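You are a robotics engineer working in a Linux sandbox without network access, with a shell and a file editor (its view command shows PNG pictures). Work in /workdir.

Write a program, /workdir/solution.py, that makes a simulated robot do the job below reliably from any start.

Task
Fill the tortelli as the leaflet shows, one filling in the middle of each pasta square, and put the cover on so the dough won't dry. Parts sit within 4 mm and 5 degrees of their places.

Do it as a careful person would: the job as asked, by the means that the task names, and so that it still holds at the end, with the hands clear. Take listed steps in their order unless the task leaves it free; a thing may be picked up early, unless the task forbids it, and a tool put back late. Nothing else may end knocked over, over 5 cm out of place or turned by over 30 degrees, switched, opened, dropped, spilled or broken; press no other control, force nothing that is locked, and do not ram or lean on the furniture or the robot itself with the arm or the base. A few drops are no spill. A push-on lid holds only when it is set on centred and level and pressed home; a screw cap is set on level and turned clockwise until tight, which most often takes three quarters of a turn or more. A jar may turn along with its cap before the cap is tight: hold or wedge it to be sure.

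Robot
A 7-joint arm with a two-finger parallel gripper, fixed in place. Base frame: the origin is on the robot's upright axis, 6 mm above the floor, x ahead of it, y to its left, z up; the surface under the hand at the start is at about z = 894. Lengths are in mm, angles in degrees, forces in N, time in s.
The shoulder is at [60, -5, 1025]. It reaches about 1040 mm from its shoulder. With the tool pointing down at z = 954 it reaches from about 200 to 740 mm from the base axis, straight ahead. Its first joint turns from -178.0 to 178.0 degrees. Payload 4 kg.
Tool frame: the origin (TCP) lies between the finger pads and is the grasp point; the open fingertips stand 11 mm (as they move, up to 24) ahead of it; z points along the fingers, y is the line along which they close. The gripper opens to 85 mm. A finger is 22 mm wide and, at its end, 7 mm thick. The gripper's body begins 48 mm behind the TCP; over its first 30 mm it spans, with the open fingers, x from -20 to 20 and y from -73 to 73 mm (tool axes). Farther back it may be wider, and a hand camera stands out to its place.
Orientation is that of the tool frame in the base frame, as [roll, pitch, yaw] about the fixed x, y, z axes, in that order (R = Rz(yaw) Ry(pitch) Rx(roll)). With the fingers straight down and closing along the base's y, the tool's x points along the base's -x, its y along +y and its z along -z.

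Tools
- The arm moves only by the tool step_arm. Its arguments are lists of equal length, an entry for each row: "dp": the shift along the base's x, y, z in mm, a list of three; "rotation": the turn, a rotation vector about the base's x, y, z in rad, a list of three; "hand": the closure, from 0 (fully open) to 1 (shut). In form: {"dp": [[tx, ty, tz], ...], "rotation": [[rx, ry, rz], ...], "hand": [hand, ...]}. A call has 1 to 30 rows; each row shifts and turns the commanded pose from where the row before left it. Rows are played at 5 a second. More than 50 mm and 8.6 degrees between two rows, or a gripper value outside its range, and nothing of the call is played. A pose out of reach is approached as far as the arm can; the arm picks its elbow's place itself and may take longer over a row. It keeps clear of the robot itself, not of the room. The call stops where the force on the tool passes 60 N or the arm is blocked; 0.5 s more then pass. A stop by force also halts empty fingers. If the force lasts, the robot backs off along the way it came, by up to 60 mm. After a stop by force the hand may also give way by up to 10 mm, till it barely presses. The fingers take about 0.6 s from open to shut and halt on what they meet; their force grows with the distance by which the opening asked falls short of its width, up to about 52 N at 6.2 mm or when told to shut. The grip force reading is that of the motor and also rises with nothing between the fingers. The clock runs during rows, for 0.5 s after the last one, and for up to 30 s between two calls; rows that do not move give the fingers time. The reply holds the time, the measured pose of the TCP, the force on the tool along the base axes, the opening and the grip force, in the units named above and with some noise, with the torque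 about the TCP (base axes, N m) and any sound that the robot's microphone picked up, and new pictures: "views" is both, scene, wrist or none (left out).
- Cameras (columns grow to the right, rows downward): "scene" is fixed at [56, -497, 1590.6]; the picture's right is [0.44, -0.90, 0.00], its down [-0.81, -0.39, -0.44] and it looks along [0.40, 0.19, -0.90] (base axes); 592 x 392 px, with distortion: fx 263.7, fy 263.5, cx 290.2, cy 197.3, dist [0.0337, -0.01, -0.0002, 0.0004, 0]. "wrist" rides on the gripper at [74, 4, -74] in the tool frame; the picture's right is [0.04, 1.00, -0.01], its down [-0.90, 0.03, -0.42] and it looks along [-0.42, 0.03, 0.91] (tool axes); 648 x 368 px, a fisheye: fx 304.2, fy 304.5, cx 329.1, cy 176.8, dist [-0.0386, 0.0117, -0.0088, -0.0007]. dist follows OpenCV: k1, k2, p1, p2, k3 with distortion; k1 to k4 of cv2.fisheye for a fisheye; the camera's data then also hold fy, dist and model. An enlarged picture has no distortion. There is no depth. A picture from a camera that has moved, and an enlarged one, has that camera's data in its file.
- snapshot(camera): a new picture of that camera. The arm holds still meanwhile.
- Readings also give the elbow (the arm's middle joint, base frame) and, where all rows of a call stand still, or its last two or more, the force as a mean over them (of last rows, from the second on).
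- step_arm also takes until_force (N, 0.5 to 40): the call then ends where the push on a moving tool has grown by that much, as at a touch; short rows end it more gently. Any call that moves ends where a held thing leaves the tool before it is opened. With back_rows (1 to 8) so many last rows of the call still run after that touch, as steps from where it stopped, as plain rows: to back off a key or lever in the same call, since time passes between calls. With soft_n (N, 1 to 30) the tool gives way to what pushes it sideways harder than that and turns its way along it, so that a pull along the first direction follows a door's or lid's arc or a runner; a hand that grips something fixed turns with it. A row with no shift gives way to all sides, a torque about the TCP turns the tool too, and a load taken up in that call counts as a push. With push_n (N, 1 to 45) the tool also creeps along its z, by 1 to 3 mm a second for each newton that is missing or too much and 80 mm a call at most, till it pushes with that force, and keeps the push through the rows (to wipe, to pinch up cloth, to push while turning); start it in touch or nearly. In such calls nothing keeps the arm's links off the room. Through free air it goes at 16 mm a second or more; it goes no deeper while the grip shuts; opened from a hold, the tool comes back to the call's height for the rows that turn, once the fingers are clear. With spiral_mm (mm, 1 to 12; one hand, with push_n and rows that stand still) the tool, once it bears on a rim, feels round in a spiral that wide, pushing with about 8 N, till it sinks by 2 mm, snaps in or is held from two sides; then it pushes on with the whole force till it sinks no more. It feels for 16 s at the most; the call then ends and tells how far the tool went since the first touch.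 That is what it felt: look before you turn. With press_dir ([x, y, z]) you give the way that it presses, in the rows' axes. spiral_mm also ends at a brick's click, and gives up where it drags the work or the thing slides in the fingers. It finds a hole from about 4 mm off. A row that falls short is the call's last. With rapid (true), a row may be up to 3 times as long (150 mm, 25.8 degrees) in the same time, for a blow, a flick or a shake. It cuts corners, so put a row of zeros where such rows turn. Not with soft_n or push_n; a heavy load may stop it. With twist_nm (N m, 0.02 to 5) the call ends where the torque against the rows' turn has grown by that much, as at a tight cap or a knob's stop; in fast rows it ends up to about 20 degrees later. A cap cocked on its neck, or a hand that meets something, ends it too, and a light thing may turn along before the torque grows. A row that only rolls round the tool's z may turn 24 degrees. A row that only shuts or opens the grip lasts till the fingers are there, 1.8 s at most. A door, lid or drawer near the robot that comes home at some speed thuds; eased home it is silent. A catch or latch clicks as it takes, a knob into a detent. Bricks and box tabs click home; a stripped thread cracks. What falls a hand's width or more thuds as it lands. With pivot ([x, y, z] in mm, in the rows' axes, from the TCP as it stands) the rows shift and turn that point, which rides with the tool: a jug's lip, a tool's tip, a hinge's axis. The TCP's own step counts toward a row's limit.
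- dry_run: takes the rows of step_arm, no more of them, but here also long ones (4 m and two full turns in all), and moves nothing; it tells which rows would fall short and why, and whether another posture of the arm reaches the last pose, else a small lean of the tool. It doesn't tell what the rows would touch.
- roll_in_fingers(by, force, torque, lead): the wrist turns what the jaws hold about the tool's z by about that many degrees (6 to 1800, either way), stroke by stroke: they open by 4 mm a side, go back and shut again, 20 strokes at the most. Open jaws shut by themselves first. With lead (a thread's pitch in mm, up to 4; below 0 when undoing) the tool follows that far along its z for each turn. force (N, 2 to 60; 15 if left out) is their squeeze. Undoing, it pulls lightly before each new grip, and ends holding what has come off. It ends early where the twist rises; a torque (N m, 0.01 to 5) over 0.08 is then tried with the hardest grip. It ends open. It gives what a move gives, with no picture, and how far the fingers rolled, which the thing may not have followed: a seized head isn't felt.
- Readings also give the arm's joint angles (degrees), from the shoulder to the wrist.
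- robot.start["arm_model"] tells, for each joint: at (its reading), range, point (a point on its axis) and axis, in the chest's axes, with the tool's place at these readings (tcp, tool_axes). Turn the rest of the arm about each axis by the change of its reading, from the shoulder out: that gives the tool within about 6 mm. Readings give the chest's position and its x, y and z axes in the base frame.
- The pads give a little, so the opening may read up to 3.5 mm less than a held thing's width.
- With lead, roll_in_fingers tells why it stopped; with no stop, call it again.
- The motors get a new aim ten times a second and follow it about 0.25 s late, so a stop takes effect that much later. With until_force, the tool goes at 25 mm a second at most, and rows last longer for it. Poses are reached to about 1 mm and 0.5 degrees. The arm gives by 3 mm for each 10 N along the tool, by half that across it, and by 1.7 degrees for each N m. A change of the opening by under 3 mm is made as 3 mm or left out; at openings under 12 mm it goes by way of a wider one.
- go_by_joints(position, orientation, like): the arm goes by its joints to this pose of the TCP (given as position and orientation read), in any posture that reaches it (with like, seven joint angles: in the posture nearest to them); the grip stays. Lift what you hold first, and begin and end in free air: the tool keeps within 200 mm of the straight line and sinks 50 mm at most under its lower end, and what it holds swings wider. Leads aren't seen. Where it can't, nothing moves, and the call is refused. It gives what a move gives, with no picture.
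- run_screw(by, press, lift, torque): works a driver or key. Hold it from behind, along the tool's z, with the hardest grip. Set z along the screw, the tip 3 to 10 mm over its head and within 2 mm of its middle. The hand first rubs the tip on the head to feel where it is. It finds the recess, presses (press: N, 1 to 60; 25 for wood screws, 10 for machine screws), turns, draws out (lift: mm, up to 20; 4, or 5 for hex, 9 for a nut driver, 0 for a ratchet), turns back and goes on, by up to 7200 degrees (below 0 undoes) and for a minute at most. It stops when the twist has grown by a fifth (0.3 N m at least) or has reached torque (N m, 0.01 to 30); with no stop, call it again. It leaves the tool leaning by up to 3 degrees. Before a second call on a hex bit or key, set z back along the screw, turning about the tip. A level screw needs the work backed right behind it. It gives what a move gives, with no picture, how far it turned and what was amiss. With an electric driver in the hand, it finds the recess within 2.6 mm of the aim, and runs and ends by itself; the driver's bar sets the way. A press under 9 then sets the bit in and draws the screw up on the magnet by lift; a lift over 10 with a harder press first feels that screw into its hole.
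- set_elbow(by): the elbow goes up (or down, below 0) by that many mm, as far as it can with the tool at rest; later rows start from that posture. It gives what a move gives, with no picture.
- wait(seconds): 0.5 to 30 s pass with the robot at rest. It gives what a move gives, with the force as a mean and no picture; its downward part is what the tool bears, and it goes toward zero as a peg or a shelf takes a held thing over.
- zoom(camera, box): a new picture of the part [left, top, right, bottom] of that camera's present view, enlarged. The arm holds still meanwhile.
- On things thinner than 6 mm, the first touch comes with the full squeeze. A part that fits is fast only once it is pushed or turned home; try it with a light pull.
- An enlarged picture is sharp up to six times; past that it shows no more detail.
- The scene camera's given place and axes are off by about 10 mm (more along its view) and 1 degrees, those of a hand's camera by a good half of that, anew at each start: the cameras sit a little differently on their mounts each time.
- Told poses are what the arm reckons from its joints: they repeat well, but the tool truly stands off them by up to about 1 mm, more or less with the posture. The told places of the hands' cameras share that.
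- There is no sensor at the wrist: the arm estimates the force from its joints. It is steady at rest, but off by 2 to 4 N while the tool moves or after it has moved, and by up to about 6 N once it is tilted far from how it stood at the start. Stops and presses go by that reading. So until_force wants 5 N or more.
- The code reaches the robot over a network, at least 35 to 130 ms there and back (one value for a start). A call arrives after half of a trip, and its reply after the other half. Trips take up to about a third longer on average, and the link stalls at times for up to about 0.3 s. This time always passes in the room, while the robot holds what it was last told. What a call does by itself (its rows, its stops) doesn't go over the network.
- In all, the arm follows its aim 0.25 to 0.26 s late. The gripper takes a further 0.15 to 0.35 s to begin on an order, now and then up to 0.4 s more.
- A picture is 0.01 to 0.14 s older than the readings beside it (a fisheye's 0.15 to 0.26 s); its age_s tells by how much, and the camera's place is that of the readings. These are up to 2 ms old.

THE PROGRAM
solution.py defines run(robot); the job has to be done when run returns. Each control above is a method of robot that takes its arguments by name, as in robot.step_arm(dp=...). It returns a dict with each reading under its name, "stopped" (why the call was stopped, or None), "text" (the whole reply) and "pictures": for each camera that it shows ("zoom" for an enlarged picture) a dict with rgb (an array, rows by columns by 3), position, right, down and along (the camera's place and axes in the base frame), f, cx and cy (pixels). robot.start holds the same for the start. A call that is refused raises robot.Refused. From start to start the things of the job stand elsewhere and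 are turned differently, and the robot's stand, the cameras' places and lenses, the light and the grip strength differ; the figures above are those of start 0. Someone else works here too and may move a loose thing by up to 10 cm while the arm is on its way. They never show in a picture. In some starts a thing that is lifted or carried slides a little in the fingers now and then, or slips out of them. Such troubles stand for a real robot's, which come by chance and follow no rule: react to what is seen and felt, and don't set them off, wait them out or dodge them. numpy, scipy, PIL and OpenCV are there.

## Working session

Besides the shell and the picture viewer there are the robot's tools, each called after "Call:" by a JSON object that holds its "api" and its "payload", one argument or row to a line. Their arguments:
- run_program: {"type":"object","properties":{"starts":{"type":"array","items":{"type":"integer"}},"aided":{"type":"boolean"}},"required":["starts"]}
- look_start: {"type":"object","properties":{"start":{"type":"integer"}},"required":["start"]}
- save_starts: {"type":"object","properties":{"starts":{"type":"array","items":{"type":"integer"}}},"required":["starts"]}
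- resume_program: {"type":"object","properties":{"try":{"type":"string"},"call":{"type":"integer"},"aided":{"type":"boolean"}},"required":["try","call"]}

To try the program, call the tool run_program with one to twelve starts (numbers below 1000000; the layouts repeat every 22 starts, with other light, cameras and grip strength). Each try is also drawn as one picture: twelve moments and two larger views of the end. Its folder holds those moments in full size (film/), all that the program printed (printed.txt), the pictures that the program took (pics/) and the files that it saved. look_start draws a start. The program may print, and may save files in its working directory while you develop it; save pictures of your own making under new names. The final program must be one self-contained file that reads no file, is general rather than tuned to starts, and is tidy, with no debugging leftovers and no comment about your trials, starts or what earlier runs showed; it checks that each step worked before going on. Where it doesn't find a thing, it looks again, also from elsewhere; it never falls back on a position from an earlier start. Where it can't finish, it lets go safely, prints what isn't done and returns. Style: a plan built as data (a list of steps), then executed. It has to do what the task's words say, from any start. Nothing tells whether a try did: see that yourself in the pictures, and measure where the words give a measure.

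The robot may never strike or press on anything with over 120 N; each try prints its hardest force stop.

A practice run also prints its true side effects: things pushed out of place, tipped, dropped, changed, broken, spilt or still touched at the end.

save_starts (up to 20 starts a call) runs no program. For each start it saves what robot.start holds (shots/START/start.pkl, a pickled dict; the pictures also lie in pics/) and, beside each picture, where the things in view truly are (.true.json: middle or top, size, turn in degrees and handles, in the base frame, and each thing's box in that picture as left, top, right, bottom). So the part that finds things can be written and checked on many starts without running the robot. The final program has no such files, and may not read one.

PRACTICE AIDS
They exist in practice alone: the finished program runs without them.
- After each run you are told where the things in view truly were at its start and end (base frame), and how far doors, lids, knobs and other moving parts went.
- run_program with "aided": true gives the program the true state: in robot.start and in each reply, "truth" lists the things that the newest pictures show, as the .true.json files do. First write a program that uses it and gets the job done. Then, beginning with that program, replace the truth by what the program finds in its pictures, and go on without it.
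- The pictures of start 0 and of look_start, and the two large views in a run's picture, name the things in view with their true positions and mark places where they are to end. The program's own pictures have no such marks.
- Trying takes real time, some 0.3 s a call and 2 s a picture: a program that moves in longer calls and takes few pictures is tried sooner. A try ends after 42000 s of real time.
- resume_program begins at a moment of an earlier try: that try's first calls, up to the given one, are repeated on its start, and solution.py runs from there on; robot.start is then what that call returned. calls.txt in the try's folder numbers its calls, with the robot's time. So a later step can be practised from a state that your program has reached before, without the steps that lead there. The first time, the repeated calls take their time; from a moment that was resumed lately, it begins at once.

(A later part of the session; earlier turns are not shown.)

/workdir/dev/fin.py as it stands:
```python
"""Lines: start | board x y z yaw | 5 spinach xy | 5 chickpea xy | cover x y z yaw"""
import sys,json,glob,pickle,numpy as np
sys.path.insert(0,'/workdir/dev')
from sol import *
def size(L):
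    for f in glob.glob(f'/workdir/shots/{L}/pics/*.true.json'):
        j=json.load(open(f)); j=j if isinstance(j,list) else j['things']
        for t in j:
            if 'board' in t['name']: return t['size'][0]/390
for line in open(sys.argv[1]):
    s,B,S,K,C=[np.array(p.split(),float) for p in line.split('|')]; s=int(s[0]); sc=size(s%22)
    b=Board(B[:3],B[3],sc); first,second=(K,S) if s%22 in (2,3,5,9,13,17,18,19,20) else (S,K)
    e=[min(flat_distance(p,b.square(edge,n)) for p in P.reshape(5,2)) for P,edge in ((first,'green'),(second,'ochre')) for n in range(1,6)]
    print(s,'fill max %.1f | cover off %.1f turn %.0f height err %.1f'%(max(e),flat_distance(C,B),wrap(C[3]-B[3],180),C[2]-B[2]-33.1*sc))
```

View /workdir/runs/034_start164/film.png

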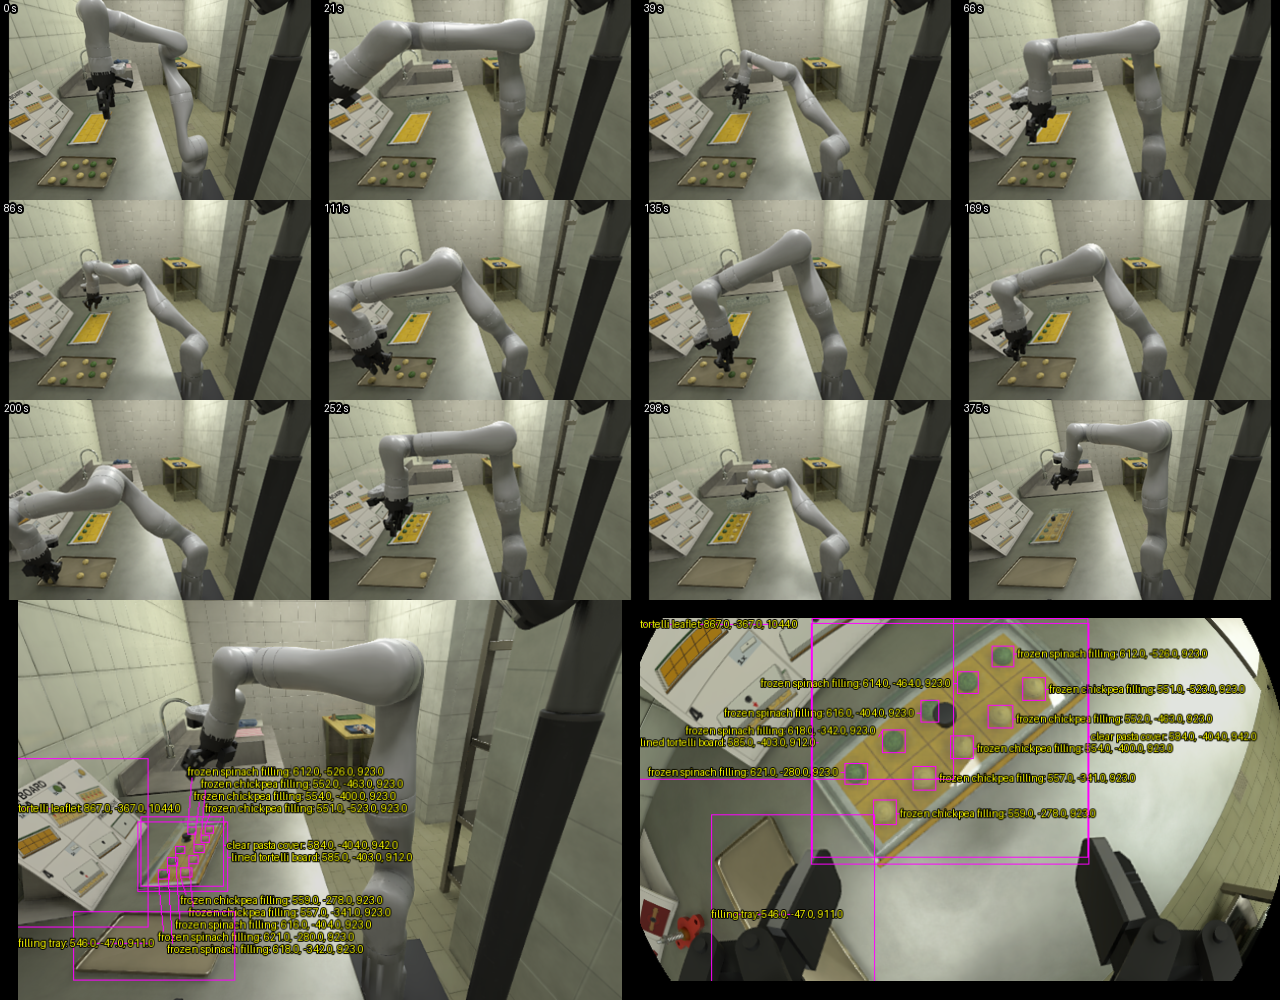

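Call:
{"api": "run_program", "payload": {
  "starts": [168,169,170,171,172,173,174,175,176,177,178]
}}

```text
start 168: the program ran to its end; ended at 313 s after 230 calls; force stops 0; side effects: none; picture: runs/035_start168/film.png
truly, at the start (base frame, mm): lined tortelli board middle [513.0, -22.0, 904.0], turned 13.0 degrees; frozen chickpea filling middle [437.0, 304.0, 912.0], turned 31.0 degrees; frozen chickpea filling middle [661.0, 341.0, 912.0], turned -161.0 degrees; frozen chickpea filling middle [537.0, 331.0, 912.0], turned 9.0 degrees; frozen chickpea filling middle [599.0, 351.0, 912.0], turned 178.0 degrees; frozen chickpea filling middle [633.0, 408.0, 912.0], turned 64.0 degrees; frozen spinach filling middle [451.0, 242.0, 912.0], turned -127.0 degrees; frozen spinach filling middle [493.0, 274.0, 912.0], turned 103.0 degrees; frozen spinach filling middle [545.0, 267.0, 912.0], turned -161.0 degrees; frozen spinach filling middle [604.0, 290.0, 912.0], turned -29.0 degrees; frozen spinach filling middle [491.0, 326.0, 912.0], turned -164.0 degrees; clear pasta cover middle [645.0, -376.0, 930.0], turned 0.0 degrees; black top knob middle [480.0, 467.0, 909.0], turned -67.0 degrees; filling tray middle [546.0, 325.0, 902.0], turned -73.0 degrees
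truly, at the end (base frame, mm): lined tortelli board middle [513.0, -22.0, 904.0], turned 13.0 degrees; frozen chickpea filling middle [392.0, -84.0, 915.0], turned -23.0 degrees; frozen chickpea filling middle [585.0, -38.0, 915.0], turned 164.0 degrees; frozen chickpea filling middle [519.0, -54.0, 915.0], turned -31.0 degrees; frozen chickpea filling middle [648.0, -24.0, 915.0], turned 141.0 degrees; frozen chickpea filling middle [456.0, -69.0, 915.0], turned -52.0 degrees; frozen spinach filling middle [376.0, -19.0, 915.0], turned 123.0 degrees; frozen spinach filling middle [504.0, 11.0, 915.0], turned 74.0 degrees; frozen spinach filling middle [440.0, -6.0, 915.0], turned 100.0 degrees; frozen spinach filling middle [633.0, 41.0, 915.0], turned -118.0 degrees; frozen spinach filling middle [568.0, 26.0, 915.0], turned 161.0 degrees; clear pasta cover middle [512.0, -22.0, 936.0], turned 13.0 degrees; tortelli leaflet middle [892.0, 5.0, 1038.0], turned -86.0 degrees
Done: the tortelli are filled and covered.

start 169: the program ran to its end; ended at 339 s after 249 calls; force stops 0; side effects: none; picture: runs/035_start169/film.png
truly, at the start (base frame, mm): lined tortelli board middle [619.0, -404.0, 898.0], turned -80.0 degrees; frozen chickpea filling middle [623.0, -83.0, 907.0], turned -147.0 degrees; frozen chickpea filling middle [675.0, -75.0, 907.0], turned -102.0 degrees; frozen chickpea filling middle [552.0, -15.0, 907.0], turned -170.0 degrees; frozen chickpea filling middle [618.0, -21.0, 907.0], turned 135.0 degrees; frozen chickpea filling middle [723.0, -19.0, 907.0], turned -91.0 degrees; frozen spinach filling middle [514.0, -76.0, 907.0], turned -115.0 degrees; frozen spinach filling middle [567.0, -73.0, 907.0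], turned -99.0 degrees; frozen spinach filling middle [476.0, -19.0, 907.0], turned -32.0 degrees; frozen spinach filling middle [668.0, 4.0, 907.0], turned 173.0 degrees; frozen spinach filling middle [735.0, -69.0, 907.0], turned -13.0 degrees; clear pasta cover middle [662.0, -741.0, 925.0], turned -15.0 degrees; black top knob middle [468.0, 66.0, 904.0], turned -87.0 degrees; thumb nut middle [475.0, 126.0, 899.0], turned -61.0 degrees; thumb nut middle [539.0, 235.0, 899.0], turned -134.0 degrees; filling tray middle [608.0, -49.0, 897.0], turned -83.0 degrees
truly, at the end (base frame, mm): lined tortelli board middle [619.0, -404.0, 898.0], turned -80.0 degrees; frozen chickpea filling middle [585.0, -410.0, 910.0], turned 174.0 degrees; frozen chickpea filling middle [597.0, -478.0, 910.0], turned -137.0 degrees; frozen chickpea filling middle [559.0, -275.0, 910.0], turned -142.0 degrees; frozen chickpea filling middle [572.0, -341.0, 910.0], turned 103.0 degrees; frozen chickpea filling middle [610.0, -544.0, 910.0], turned -135.0 degrees; frozen spinach filling middle [639.0, -331.0, 910.0], turned -135.0 degrees; frozen spinach filling middle [652.0, -398.0, 910.0], turned -125.0 degrees; frozen spinach filling middle [629.0, -262.0, 910.0], turned -10.0 degrees; frozen spinach filling middle [665.0, -465.0, 910.0], turned -165.0 degrees; frozen spinach filling middle [678.0, -533.0, 910.0], turned -57.0 degrees; clear pasta cover middle [620.0, -403.0, 932.0], turned -80.0 degrees; filling tray middle [608.0, -49.0, 897.0], turned -83.0 degrees; tortelli leaflet middle [862.0, -391.0, 1028.0], turned -89.0 degrees
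Done: the tortelli are filled and covered.

start 170: the program ran to its end; ended at 350 s after 263 calls; force stops 0; side effects: none; picture: runs/035_start170/film.png
truly, at the start (base frame, mm): lined tortelli board middle [543.0, -395.0, 901.0], turned -79.0 degrees; frozen chickpea filling middle [562.0, -133.0, 909.0], turned -138.0 degrees; frozen chickpea filling middle [643.0, -68.0, 909.0], turned 57.0 degrees; frozen chickpea filling middle [601.0, -83.0, 909.0], turned 149.0 degrees; frozen chickpea filling middle [499.0, -139.0, 909.0], turned 29.0 degrees; frozen chickpea filling middle [531.0, -47.0, 909.0], turned 105.0 degrees; frozen spinach filling middle [665.0, 34.0, 909.0], turned -77.0 degrees; frozen spinach filling middle [574.0, -16.0, 909.0], turned 37.0 degrees; frozen spinach filling middle [480.0, -68.0, 909.0], turned 7.0 degrees; frozen spinach filling middle [694.0, -67.0, 909.0], turned -115.0 degrees; frozen spinach filling middle [638.0, -16.0, 909.0], turned 177.0 degrees; clear pasta cover middle [662.0, -732.0, 927.0], turned 2.0 degrees; thumb nut middle [450.0, 168.0, 903.0], turned -46.0 degrees; thumb nut middle [475.0, 255.0, 903.0], turned -56.0 degrees; black top knob middle [465.0, 48.0, 907.0], turned -39.0 degrees; wooden cross handle middle [540.0, 167.0, 902.0], turned -117.0 degrees
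truly, at the end (base frame, mm): lined tortelli board middle [543.0, -395.0, 901.0], turned -79.0 degrees; frozen chickpea filling middle [486.0, -268.0, 913.0], turned -121.0 degrees; frozen chickpea filling middle [535.0, -530.0, 913.0], turned 15.0 degrees; frozen chickpea filling middle [522.0, -465.0, 913.0], turned 112.0 degrees; frozen chickpea filling middle [498.0, -335.0, 913.0], turned -11.0 degrees; frozen chickpea filling middle [510.0, -400.0, 913.0], turned 69.0 degrees; frozen spinach filling middle [576.0, -387.0, 913.0], turned -52.0 degrees; frozen spinach filling middle [562.0, -322.0, 913.0], turned 51.0 degrees; frozen spinach filling middle [551.0, -257.0, 913.0], turned -2.0 degrees; frozen spinach filling middle [588.0, -454.0, 913.0], turned -110.0 degrees; frozen spinach filling middle [600.0, -520.0, 913.0], turned 134.0 degrees; clear pasta cover middle [543.0, -394.0, 933.0], turned 101.0 degrees; filling tray middle [591.0, -62.0, 900.0], turned -65.0 degrees; tortelli leaflet middle [836.0, -388.0, 1034.0], turned -87.0 degrees
Done: the tortelli are filled and covered.

start 171: the program ran to its end; ended at 343 s after 236 calls; force stops 0; side effects: none; picture: runs/035_start171/film.png
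truly, at the start (base frame, mm): lined tortelli board middle [686.0, 106.0, 907.0], turned -125.0 degrees; frozen spinach filling middle [406.0, 461.0, 915.0], turned 105.0 degrees; frozen spinach filling middle [447.0, 282.0, 915.0], turned -65.0 degrees; frozen spinach filling middle [463.0, 325.0, 915.0], turned 116.0 degrees; frozen spinach filling middle [348.0, 302.0, 915.0], turned -8.0 degrees; frozen spinach filling middle [398.0, 386.0, 915.0], turned -169.0 degrees; frozen chickpea filling middle [347.0, 260.0, 915.0], turned 99.0 degrees; frozen chickpea filling middle [454.0, 385.0, 915.0], turned 76.0 degrees; frozen chickpea filling middle [394.0, 231.0, 915.0], turned 104.0 degrees; frozen chickpea filling middle [486.0, 428.0, 915.0], turned -168.0 degrees; frozen chickpea filling middle [402.0, 345.0, 915.0], turned -159.0 degrees; clear pasta cover middle [878.0, -57.0, 932.0], turned 72.0 degrees; filling tray middle [419.0, 335.0, 907.0], turned -19.0 degrees; black top knob middle [260.0, 392.0, 913.0], turned 8.0 degrees; thumb nut middle [209.0, 478.0, 908.0], turned -15.0 degrees
truly, at the end (base frame, mm): lined tortelli board middle [683.0, 111.0, 907.0], turned -125.0 degrees; frozen spinach filling middle [584.0, 25.0, 918.0], turned 107.0 degrees; frozen spinach filling middle [658.0, 129.0, 918.0], turned -74.0 degrees; frozen spinach filling middle [694.0, 179.0, 918.0], turned 118.0 degrees; frozen spinach filling middle [621.0, 77.0, 918.0], turned 18.0 degrees; frozen spinach filling middle [730.0, 230.0, 918.0], turned 160.0 degrees; frozen chickpea filling middle [636.0, -11.0, 918.0], turned 24.0 degrees; frozen chickpea filling middle [745.0, 144.0, 918.0], turned 43.0 degrees; frozen chickpea filling middle [671.0, 41.0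, 918.0], turned 62.0 degrees; frozen chickpea filling middle [781.0, 196.0, 918.0], turned 137.0 degrees; frozen chickpea filling middle [708.0, 92.0, 918.0], turned 164.0 degrees; clear pasta cover middle [685.0, 111.0, 937.0], turned 55.0 degrees; filling tray middle [419.0, 335.0, 907.0], turned -19.0 degrees
Done: the tortelli are filled and covered.

start 172: the program ran to its end; ended at 356 s after 258 calls; force stops 0; side effects: none; picture: runs/035_start172/film.png
truly, at the start (base frame, mm): lined tortelli board middle [670.0, -315.0, 899.0], turned -103.0 degrees; frozen spinach filling middle [485.0, -22.0, 907.0], turned -45.0 degrees; frozen spinach filling middle [652.0, -30.0, 907.0], turned 3.0 degrees; frozen spinach filling middle [603.0, -24.0, 907.0], turned 10.0 degrees; frozen spinach filling middle [602.0, 54.0, 907.0], turned -152.0 degrees; frozen spinach filling middle [544.0, 3.0, 907.0], turned -12.0 degrees; frozen chickpea filling middle [696.0, -45.0, 907.0], turned 159.0 degrees; frozen chickpea filling middle [555.0, 59.0, 907.0], turned 173.0 degrees; frozen chickpea filling middle [495.0, 66.0, 907.0], turned -105.0 degrees; frozen chickpea filling middle [661.0, 51.0, 907.0], turned -28.0 degrees; frozen chickpea filling middle [697.0, 1.0, 907.0], turned 119.0 degrees; clear pasta cover middle [738.0, -677.0, 925.0], turned -11.0 degrees; black top knob middle [526.0, 197.0, 906.0], turned -98.0 degrees; filling tray middle [603.0, 4.0, 898.0], turned -101.0 degrees; thumb nut middle [553.0, 298.0, 900.0], turned -41.0 degrees; thumb nut middle [618.0, 305.0, 900.0], turned -51.0 degrees
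truly, at the end (base frame, mm): lined tortelli board middle [670.0, -315.0, 899.0], turned -103.0 degrees; frozen spinach filling middle [666.0, -179.0, 910.0], turned -14.0 degrees; frozen spinach filling middle [608.0, -437.0, 910.0], turned -33.0 degrees; frozen spinach filling middle [622.0, -372.0, 910.0], turned 0.0 degrees; frozen spinach filling middle [651.0, -243.0, 910.0], turned -96.0 degrees; frozen spinach filling middle [637.0, -307.0, 910.0], turned -73.0 degrees; frozen chickpea filling middle [686.0, -388.0, 910.0], turned 132.0 degrees; frozen chickpea filling middle [729.0, -193.0, 910.0], turned 106.0 degrees; frozen chickpea filling middle [715.0, -258.0, 910.0], turned -122.0 degrees; frozen chickpea filling middle [702.0, -323.0, 910.0], turned -134.0 degrees; frozen chickpea filling middle [670.0, -451.0, 910.0], turned 83.0 degrees; clear pasta cover middle [669.0, -315.0, 931.0], turned 77.0 degrees; filling tray middle [603.0, 4.0, 898.0], turned -101.0 degrees; tortelli leaflet middle [902.0, -318.0, 1016.0], turned -92.0 degrees
Done: the tortelli are filled and covered.

start 173: the program ran to its end; ended at 322 s after 232 calls; force stops 0; side effects: none; picture: runs/035_start173/film.png
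truly, at the start (base frame, mm): lined tortelli board middle [518.0, -358.0, 913.0], turned 143.0 degrees; frozen spinach filling middle [647.0, 45.0, 922.0], turned 82.0 degrees; frozen spinach filling middle [598.0, 1.0, 922.0], turned 66.0 degrees; frozen spinach filling middle [689.0, 65.0, 922.0], turned -111.0 degrees; frozen spinach filling middle [580.0, 70.0, 922.0], turned 165.0 degrees; frozen spinach filling middle [739.0, 12.0, 922.0], turned 179.0 degrees; frozen chickpea filling middle [534.0, 66.0, 922.0], turned 147.0 degrees; frozen chickpea filling middle [643.0, 4.0, 922.0], turned -168.0 degrees; frozen chickpea filling middle [525.0, -17.0, 922.0], turned 84.0 degrees; frozen chickpea filling middle [694.0, 15.0, 922.0], turned 121.0 degrees; frozen chickpea filling middle [749.0, 69.0, 922.0], turned -65.0 degrees; clear pasta cover middle [578.0, -670.0, 939.0], turned 11.0 degrees; filling tray middle [643.0, 21.0, 913.0], turned -88.0 degrees; black top knob middle [526.0, 140.0, 921.0], turned -54.0 degrees; thumb nut middle [517.0, 245.0, 915.0], turned -44.0 degrees; wooden cross handle middle [624.0, 221.0, 914.0], turned -89.0 degrees
truly, at the end (base frame, mm): lined tortelli board middle [519.0, -358.0, 913.0], turned 143.0 degrees; frozen spinach filling middle [538.0, -333.0, 924.0], turned 41.0 degrees; frozen spinach filling middle [486.0, -293.0, 924.0], turned 31.0 degrees; frozen spinach filling middle [589.0, -371.0, 924.0], turned -145.0 degrees; frozen spinach filling middle [435.0, -254.0, 924.0], turned -152.0 degrees; frozen spinach filling middle [641.0, -410.0, 924.0], turned 143.0 degrees; frozen chickpea filling middle [396.0, -306.0, 924.0], turned 152.0 degrees; frozen chickpea filling middle [550.0, -423.0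, 924.0], turned 111.0 degrees; frozen chickpea filling middle [446.0, -343.0, 924.0], turned 39.0 degrees; frozen chickpea filling middle [603.0, -461.0, 924.0], turned 79.0 degrees; frozen chickpea filling middle [500.0, -384.0, 924.0], turned -161.0 degrees; clear pasta cover middle [520.0, -359.0, 945.0], turned -37.0 degrees; tortelli leaflet middle [829.0, -316.0, 1036.0], turned -91.0 degrees
Done: the tortelli are filled and covered.

start 174: the program ran to its end; ended at 368 s after 269 calls; force stops 0; side effects: none; picture: runs/035_start174/film.png
truly, at the start (base frame, mm): lined tortelli board middle [647.0, -236.0, 902.0], turned -79.0 degrees; frozen spinach filling middle [613.0, 157.0, 911.0], turned -47.0 degrees; frozen spinach filling middle [590.0, 81.0, 911.0], turned -92.0 degrees; frozen spinach filling middle [480.0, 157.0, 911.0], turned -61.0 degrees; frozen spinach filling middle [632.0, 89.0, 911.0], turned 66.0 degrees; frozen spinach filling middle [672.0, 112.0, 911.0], turned -92.0 degrees; frozen chickpea filling middle [535.0, 78.0, 911.0], turned 148.0 degrees; frozen chickpea filling middle [515.0, 134.0, 911.0], turned 180.0 degrees; frozen chickpea filling middle [567.0, 157.0, 911.0], turned 69.0 degrees; frozen chickpea filling middle [483.0, 67.0, 911.0], turned -18.0 degrees; frozen chickpea filling middle [664.0, 169.0, 911.0], turned 50.0 degrees; clear pasta cover middle [793.0, -544.0, 929.0], turned -3.0 degrees; thumb nut middle [505.0, 305.0, 904.0], turned -99.0 degrees; thumb nut middle [492.0, 377.0, 904.0], turned -100.0 degrees; black top knob middle [552.0, 270.0, 909.0], turned -113.0 degrees; wooden cross handle middle [608.0, 297.0, 903.0], turned -54.0 degrees
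truly, at the end (base frame, mm): lined tortelli board middle [647.0, -236.0, 902.0], turned -79.0 degrees; frozen spinach filling middle [613.0, -242.0, 914.0], turned -87.0 degrees; frozen spinach filling middle [601.0, -176.0, 914.0], turned -120.0 degrees; frozen spinach filling middle [587.0, -112.0, 914.0], turned -79.0 degrees; frozen spinach filling middle [626.0, -309.0, 914.0], turned 29.0 degrees; frozen spinach filling middle [640.0, -373.0, 914.0], turned -136.0 degrees; frozen chickpea filling middle [679.0, -231.0, 914.0], turned 118.0 degrees; frozen chickpea filling middle [666.0, -164.0, 914.0], turned 158.0 degrees; frozen chickpea filling middle [692.0, -295.0, 914.0], turned 27.0 degrees; frozen chickpea filling middle [654.0, -99.0, 914.0], turned -90.0 degrees; frozen chickpea filling middle [706.0, -361.0, 914.0], turned 15.0 degrees; clear pasta cover middle [647.0, -236.0, 935.0], turned 101.0 degrees; tortelli leaflet middle [896.0, -178.0, 1033.0], turned -83.0 degrees; filling tray middle [578.0, 120.0, 901.0], turned -86.0 degrees
Done: the tortelli are filled and covered.

start 175: the program ran to its end; ended at 434 s after 320 calls; force stops 0; side effects: none; picture: runs/035_start175/film.png
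truly, at the start (base frame, mm): lined tortelli board middle [573.0, -423.0, 916.0], turned -90.0 degrees; frozen chickpea filling middle [574.0, -63.0, 925.0], turned 83.0 degrees; frozen chickpea filling middle [606.0, -170.0, 925.0], turned -35.0 degrees; frozen chickpea filling middle [674.0, -111.0, 925.0], turned 4.0 degrees; frozen chickpea filling middle [619.0, -77.0, 925.0], turned 55.0 degrees; frozen chickpea filling middle [672.0, -165.0, 925.0], turned 37.0 degrees; frozen spinach filling middle [511.0, -115.0, 925.0], turned -122.0 degrees; frozen spinach filling middle [472.0, -78.0, 925.0], turned -30.0 degrees; frozen spinach filling middle [519.0, -43.0, 925.0], turned -169.0 degrees; frozen spinach filling middle [569.0, -123.0, 925.0], turned 73.0 degrees; frozen spinach filling middle [453.0, -128.0, 925.0], turned 71.0 degrees; clear pasta cover middle [580.0, -788.0, 943.0], turned 15.0 degrees; black top knob middle [446.0, 51.0, 923.0], turned -62.0 degrees; filling tray middle [566.0, -108.0, 915.0], turned -99.0 degrees; thumb nut middle [522.0, 143.0, 917.0], turned -118.0 degrees; wooden cross handle middle [585.0, 139.0, 917.0], turned -91.0 degrees
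truly, at the end (base frame, mm): lined tortelli board middle [570.0, -425.0, 916.0], turned -89.0 degrees; frozen chickpea filling middle [534.0, -286.0, 928.0], turned 119.0 degrees; frozen chickpea filling middle [536.0, -357.0, 928.0], turned -148.0 degrees; frozen chickpea filling middle [537.0, -562.0, 928.0], turned -34.0 degrees; frozen chickpea filling middle [536.0, -425.0, 928.0], turned 22.0 degrees; frozen chickpea filling middle [537.0, -494.0, 928.0], turned 2.0 degrees; frozen spinach filling middle [605.0, -493.0, 928.0], turned -148.0 degrees; frozen spinach filling middle [604.0, -425.0, 928.0], turned -56.0 degrees; frozen spinach filling middle [604.0, -286.0, 928.0], turned -102.0 degrees; frozen spinach filling middle [606.0, -563.0, 928.0], turned 88.0 degrees; frozen spinach filling middle [603.0, -353.0, 928.0], turned 56.0 degrees; clear pasta cover middle [569.0, -423.0, 950.0], turned 91.0 degrees; filling tray middle [566.0, -108.0, 915.0], turned -99.0 degrees; tortelli leaflet middle [804.0, -440.0, 1039.0], turned -93.0 degrees
Done: the tortelli are filled and covered.

start 176: the program ran to its end; ended at 363 s after 260 calls; force stops 0; side effects: none; picture: runs/035_start176/film.png
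truly, at the start (base frame, mm): lined tortelli board middle [478.0, -361.0, 901.0], turned -125.0 degrees; frozen chickpea filling middle [750.0, -200.0, 910.0], turned 166.0 degrees; frozen chickpea filling middle [757.0, -91.0, 910.0], turned -119.0 degrees; frozen chickpea filling middle [631.0, -90.0, 910.0], turned -33.0 degrees; frozen chickpea filling middle [583.0, -43.0, 910.0], turned -136.0 degrees; frozen chickpea filling middle [791.0, -126.0, 910.0], turned -14.0 degrees; frozen spinach filling middle [645.0, -27.0, 910.0], turned 171.0 degrees; frozen spinach filling middle [668.0, -116.0, 910.0], turned 93.0 degrees; frozen spinach filling middle [698.0, -61.0, 910.0], turned -46.0 degrees; frozen spinach filling middle [610.0, 10.0, 910.0], turned 173.0 degrees; frozen spinach filling middle [694.0, -166.0, 910.0], turned -48.0 degrees; clear pasta cover middle [257.0, -647.0, 928.0], turned -31.0 degrees
truly, at the end (base frame, mm): lined tortelli board middle [479.0, -356.0, 901.0], turned -126.0 degrees; frozen chickpea filling middle [491.0, -280.0, 913.0], turned 154.0 degrees; frozen chickpea filling middle [412.0, -391.0, 913.0], turned 154.0 degrees; frozen chickpea filling middle [532.0, -226.0, 913.0], turned -50.0 degrees; frozen chickpea filling middle [450.0, -336.0, 913.0], turned -158.0 degrees; frozen chickpea filling middle [371.0, -446.0, 913.0], turned -61.0 degrees; frozen spinach filling middle [506.0, -376.0, 913.0], turned 133.0 degrees; frozen spinach filling middle [467.0, -431.0, 913.0], turned 57.0 degrees; frozen spinach filling middle [426.0, -487.0, 913.0], turned -95.0 degrees; frozen spinach filling middle [546.0, -319.0, 913.0], turned 161.0 degrees; frozen spinach filling middle [585.0, -264.0, 913.0], turned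 -121.0 degrees; clear pasta cover middle [482.0, -356.0, 935.0], turned 54.0 degrees; tortelli leaflet middle [657.0, -528.0, 1019.0], turned -138.0 degrees; filling tray middle [681.0, -97.0, 900.0], turned -123.0 degrees
Done: the tortelli are filled and covered.

start 177: the program ran to its end; ended at 318 s after 247 calls; force stops 0; side effects: none; picture: runs/035_start177/film.png
truly, at the start (base frame, mm): lined tortelli board middle [582.0, -128.0, 906.0], turned 2.0 degrees; frozen chickpea filling middle [573.0, 233.0, 914.0], turned -134.0 degrees; frozen chickpea filling middle [548.0, 185.0, 914.0], turned 118.0 degrees; frozen chickpea filling middle [584.0, 158.0, 914.0], turned 110.0 degrees; frozen chickpea filling middle [639.0, 236.0, 914.0], turned 38.0 degrees; frozen chickpea filling middle [520.0, 152.0, 914.0], turned -57.0 degrees; frozen spinach filling middle [468.0, 149.0, 914.0], turned 72.0 degrees; frozen spinach filling middle [709.0, 220.0, 914.0], turned -49.0 degrees; frozen spinach filling middle [717.0, 153.0, 914.0], turned 83.0 degrees; frozen spinach filling middle [635.0, 169.0, 914.0], turned 77.0 degrees; frozen spinach filling middle [477.0, 222.0, 914.0], turned -142.0 degrees; clear pasta cover middle [696.0, -452.0, 932.0], turned 5.0 degrees; filling tray middle [589.0, 182.0, 905.0], turned -84.0 degrees; black top knob middle [535.0, 350.0, 913.0], turned -79.0 degrees; thumb nut middle [594.0, 424.0, 908.0], turned -112.0 degrees; thumb nut middle [496.0, 499.0, 908.0], turned -127.0 degrees
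truly, at the end (base frame, mm): lined tortelli board middle [582.0, -128.0, 906.0], turned 2.0 degrees; frozen chickpea filling middle [451.0, -165.0, 917.0], turned 109.0 degrees; frozen chickpea filling middle [583.0, -159.0, 917.0], turned 81.0 degrees; frozen chickpea filling middle [713.0, -155.0, 917.0], turned 85.0 degrees; frozen chickpea filling middle [649.0, -157.0, 917.0], turned 95.0 degrees; frozen chickpea filling middle [517.0, -163.0, 917.0], turned -94.0 degrees; frozen spinach filling middle [580.0, -95.0, 917.0], turned 41.0 degrees; frozen spinach filling middle [711.0, -89.0, 917.0], turned -76.0 degrees; frozen spinach filling middle [515.0, -97.0, 917.0], turned 29.0 degrees; frozen spinach filling middle [646.0, -92.0, 917.0], turned 52.0 degrees; frozen spinach filling middle [449.0, -100.0, 917.0], turned 111.0 degrees; clear pasta cover middle [582.0, -128.0, 938.0], turned 2.0 degrees; filling tray middle [589.0, 182.0, 905.0], turned -84.0 degrees; tortelli leaflet middle [930.0, -117.0, 1024.0], turned -83.0 degrees
Done: the tortelli are filled and covered.

start 178: the program ran to its end; ended at 379 s after 285 calls; force stops 0; side effects: none; picture: runs/035_start178/film.png
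truly, at the start (base frame, mm): lined tortelli board middle [555.0, -464.0, 913.0], turned -102.0 degrees; frozen spinach filling middle [455.0, -214.0, 921.0], turned -20.0 degrees; frozen spinach filling middle [512.0, -193.0, 921.0], turned -95.0 degrees; frozen spinach filling middle [566.0, -72.0, 921.0], turned -158.0 degrees; frozen spinach filling middle [608.0, -119.0, 921.0], turned -55.0 degrees; frozen spinach filling middle [654.0, -100.0, 921.0], turned 170.0 degrees; frozen chickpea filling middle [436.0, -144.0, 921.0], turned -117.0 degrees; frozen chickpea filling middle [495.0, -134.0, 921.0], turned -66.0 degrees; frozen chickpea filling middle [536.0, -99.0, 921.0], turned -165.0 degrees; frozen chickpea filling middle [536.0, -151.0, 921.0], turned 33.0 degrees; frozen chickpea filling middle [602.0, -52.0, 921.0], turned -16.0 degrees; clear pasta cover middle [621.0, -803.0, 937.0], turned 174.0 degrees; thumb nut middle [439.0, 129.0, 914.0], turned -59.0 degrees; thumb nut middle [458.0, 230.0, 914.0], turned -109.0 degrees; black top knob middle [523.0, 9.0, 919.0], turned -129.0 degrees; wooden cross handle middle [571.0, 101.0, 914.0], turned -73.0 degrees
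truly, at the end (base frame, mm): lined tortelli board middle [555.0, -464.0, 913.0], turned -102.0 degrees; frozen spinach filling middle [550.0, -338.0, 923.0], turned -72.0 degrees; frozen spinach filling middle [537.0, -397.0, 923.0], turned -112.0 degrees; frozen spinach filling middle [525.0, -458.0, 923.0], turned 165.0 degrees; frozen spinach filling middle [500.0, -577.0, 923.0], turned -98.0 degrees; frozen spinach filling middle [512.0, -519.0, 923.0], turned 120.0 degrees; frozen chickpea filling middle [608.0, -350.0, 923.0], turned -129.0 degrees; frozen chickpea filling middle [597.0, -410.0, 923.0], turned -85.0 degrees; frozen chickpea filling middle [584.0, -470.0, 923.0], turned 152.0 degrees; frozen chickpea filling middle [572.0, -530.0, 923.0], turned 4.0 degrees; frozen chickpea filling middle [562.0, -591.0, 923.0], turned -61.0 degrees; clear pasta cover middle [555.0, -465.0, 942.0], turned -102.0 degrees; filling tray middle [541.0, -131.0, 912.0], turned -60.0 degrees; tortelli leaflet middle [832.0, -433.0, 1042.0], turned -88.0 degrees
Done: the tortelli are filled and covered.
```

```bash
cd /workdir && cat > dev/f035.txt <<'EOF'
168|513 -22 904 13|376 -19 504 11 440 -6 633 41 568 26|392 -84 585 -38 519 -54 648 -24 456 -69|512 -22 936 13
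169|619 -404 898 -80|639 -331 652 -398 629 -262 665 -465 678 -533|585 -410 597 -478 559 -275 572 -341 610 -544|620 -403 932 -80
170|543 -395 901 -79|576 -387 562 -322 551 -257 588 -454 600 -520|486 -268 535 -530 522 -465 498 -335 510 -400|543 -394 933 101
171|683 111 907 -125|584 25 658 129 694 179 621 77 730 230|636 -11 745 144 671 41 781 196 708 92|685 111 937 55
172|670 -315 899 -103|666 -179 608 -437 622 -372 651 -243 637 -307|686 -388 729 -193 715 -258 702 -323 670 -451|669 -315 931 77
173|519 -358 913 143|538 -333 486 -293 589 -371 435 -254 641 -410|396 -306 550 -423 446 -343 603 -461 500 -384|520 -359 945 -37
174|647 -236 902 -79|613 -242 601 -176 587 -112 626 -309 640 -373|679 -231 666 -164 692 -295 654 -99 706 -361|647 -236 935 101
175|570 -425 916 -89|605 -493 604 -425 604 -286 606 -563 603 -353|534 -286 536 -357 537 -562 536 -425 537 -494|569 -423 950 91
176|479 -356 901 -126|506 -376 467 -431 426 -487 546 -319 585 -264|491 -280 412 -391 532 -226 450 -336 371 -446|482 -356 935 54
177|582 -128 906 2|580 -95 711 -89 515 -97 646 -92 449 -100|451 -165 583 -159 713 -155 649 -157 517 -163|582 -128 938 2
178|555 -464 913 -102|550 -338 537 -397 525 -458 500 -577 512 -519|608 -350 597 -410 584 -470 572 -530 562 -591|555 -465 942 -102
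EOF
python dev/fin.py dev/f035.txt; echo; python dev/fin.py dev/f034.txt; cmp solution.py dev/final.py && echo same
```

```text
168 fill max 2.1 | cover off 1.0 turn 0 height err 0.1
169 fill max 2.4 | cover off 1.4 turn 0 height err 0.7
170 fill max 3.2 | cover off 1.0 turn 0 height err -0.2
171 fill max 2.1 | cover off 2.0 turn 0 height err -0.5
172 fill max 3.1 | cover off 1.0 turn 0 height err -0.1
173 fill max 2.6 | cover off 1.4 turn 0 height err 0.6
174 fill max 1.9 | cover off 0.0 turn 0 height err 0.6
175 fill max 2.4 | cover off 2.2 turn 0 height err 0.6
176 fill max 2.5 | cover off 3.0 turn 0 height err 0.9
177 fill max 1.9 | cover off 0.0 turn 0 height err 0.3
178 fill max 2.7 | cover off 1.0 turn 0 height err -0.6

157 fill max 2.7 | cover off 0.0 turn 0 height err 0.1
158 fill max 2.5 | cover off 1.0 turn -1 height err -0.3
159 fill max 2.3 | cover off 1.4 turn 0 height err 0.7
160 fill max 1.4 | cover off 1.0 turn 0 height err -0.5
161 fill max 2.2 | cover off 1.4 turn 1 height err -0.1
162 fill max 1.9 | cover off 1.0 turn 0 height err -0.4
163 fill max 1.3 | cover off 0.0 turn 0 height err -0.0
164 fill max 2.6 | cover off 1.4 turn 0 height err 0.5
165 fill max 1.5 | cover off 1.4 turn 0 height err -0.2
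166 fill max 2.6 | cover off 1.0 turn 1 height err -0.6
167 fill max 2.9 | cover off 1.0 turn 0 height err -0.1
same
```

```bash
cd /workdir && python -m py_compile solution.py && wc -l solution.py && grep -nE "open\(|imwrite|imread|pickle|truth|DEBUG|\.save\(|np\.load" solution.py; cat dev/fin.py
```

```text
2000 solution.py
"""Lines: start | board x y z yaw | 5 spinach xy | 5 chickpea xy | cover x y z yaw"""
import sys,json,glob,pickle,numpy as np
sys.path.insert(0,'/workdir/dev')
from sol import *
def size(L):
    for f in glob.glob(f'/workdir/shots/{L}/pics/*.true.json'):
        j=json.load(open(f)); j=j if isinstance(j,list) else j['things']
        for t in j:
            if 'board' in t['name']: return t['size'][0]/390
for line in open(sys.argv[1]):
    s,B,S,K,C=[np.array(p.split(),float) for p in line.split('|')]; s=int(s[0]); sc=size(s%22)
    b=Board(B[:3],B[3],sc); first,second=(K,S) if s%22 in (2,3,5,9,13,17,18,19,20) else (S,K)
    e=[min(flat_distance(p,b.square(edge,n)) for p in P.reshape(5,2)) for P,edge in ((first,'green'),(second,'ochre')) for n in range(1,6)]
    print(s,'fill max %.1f | cover off %.1f turn %.0f height err %.1f'%(max(e),flat_distance(C,B),wrap(C[3]-B[3],180),C[2]-B[2]-33.1*sc))
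```

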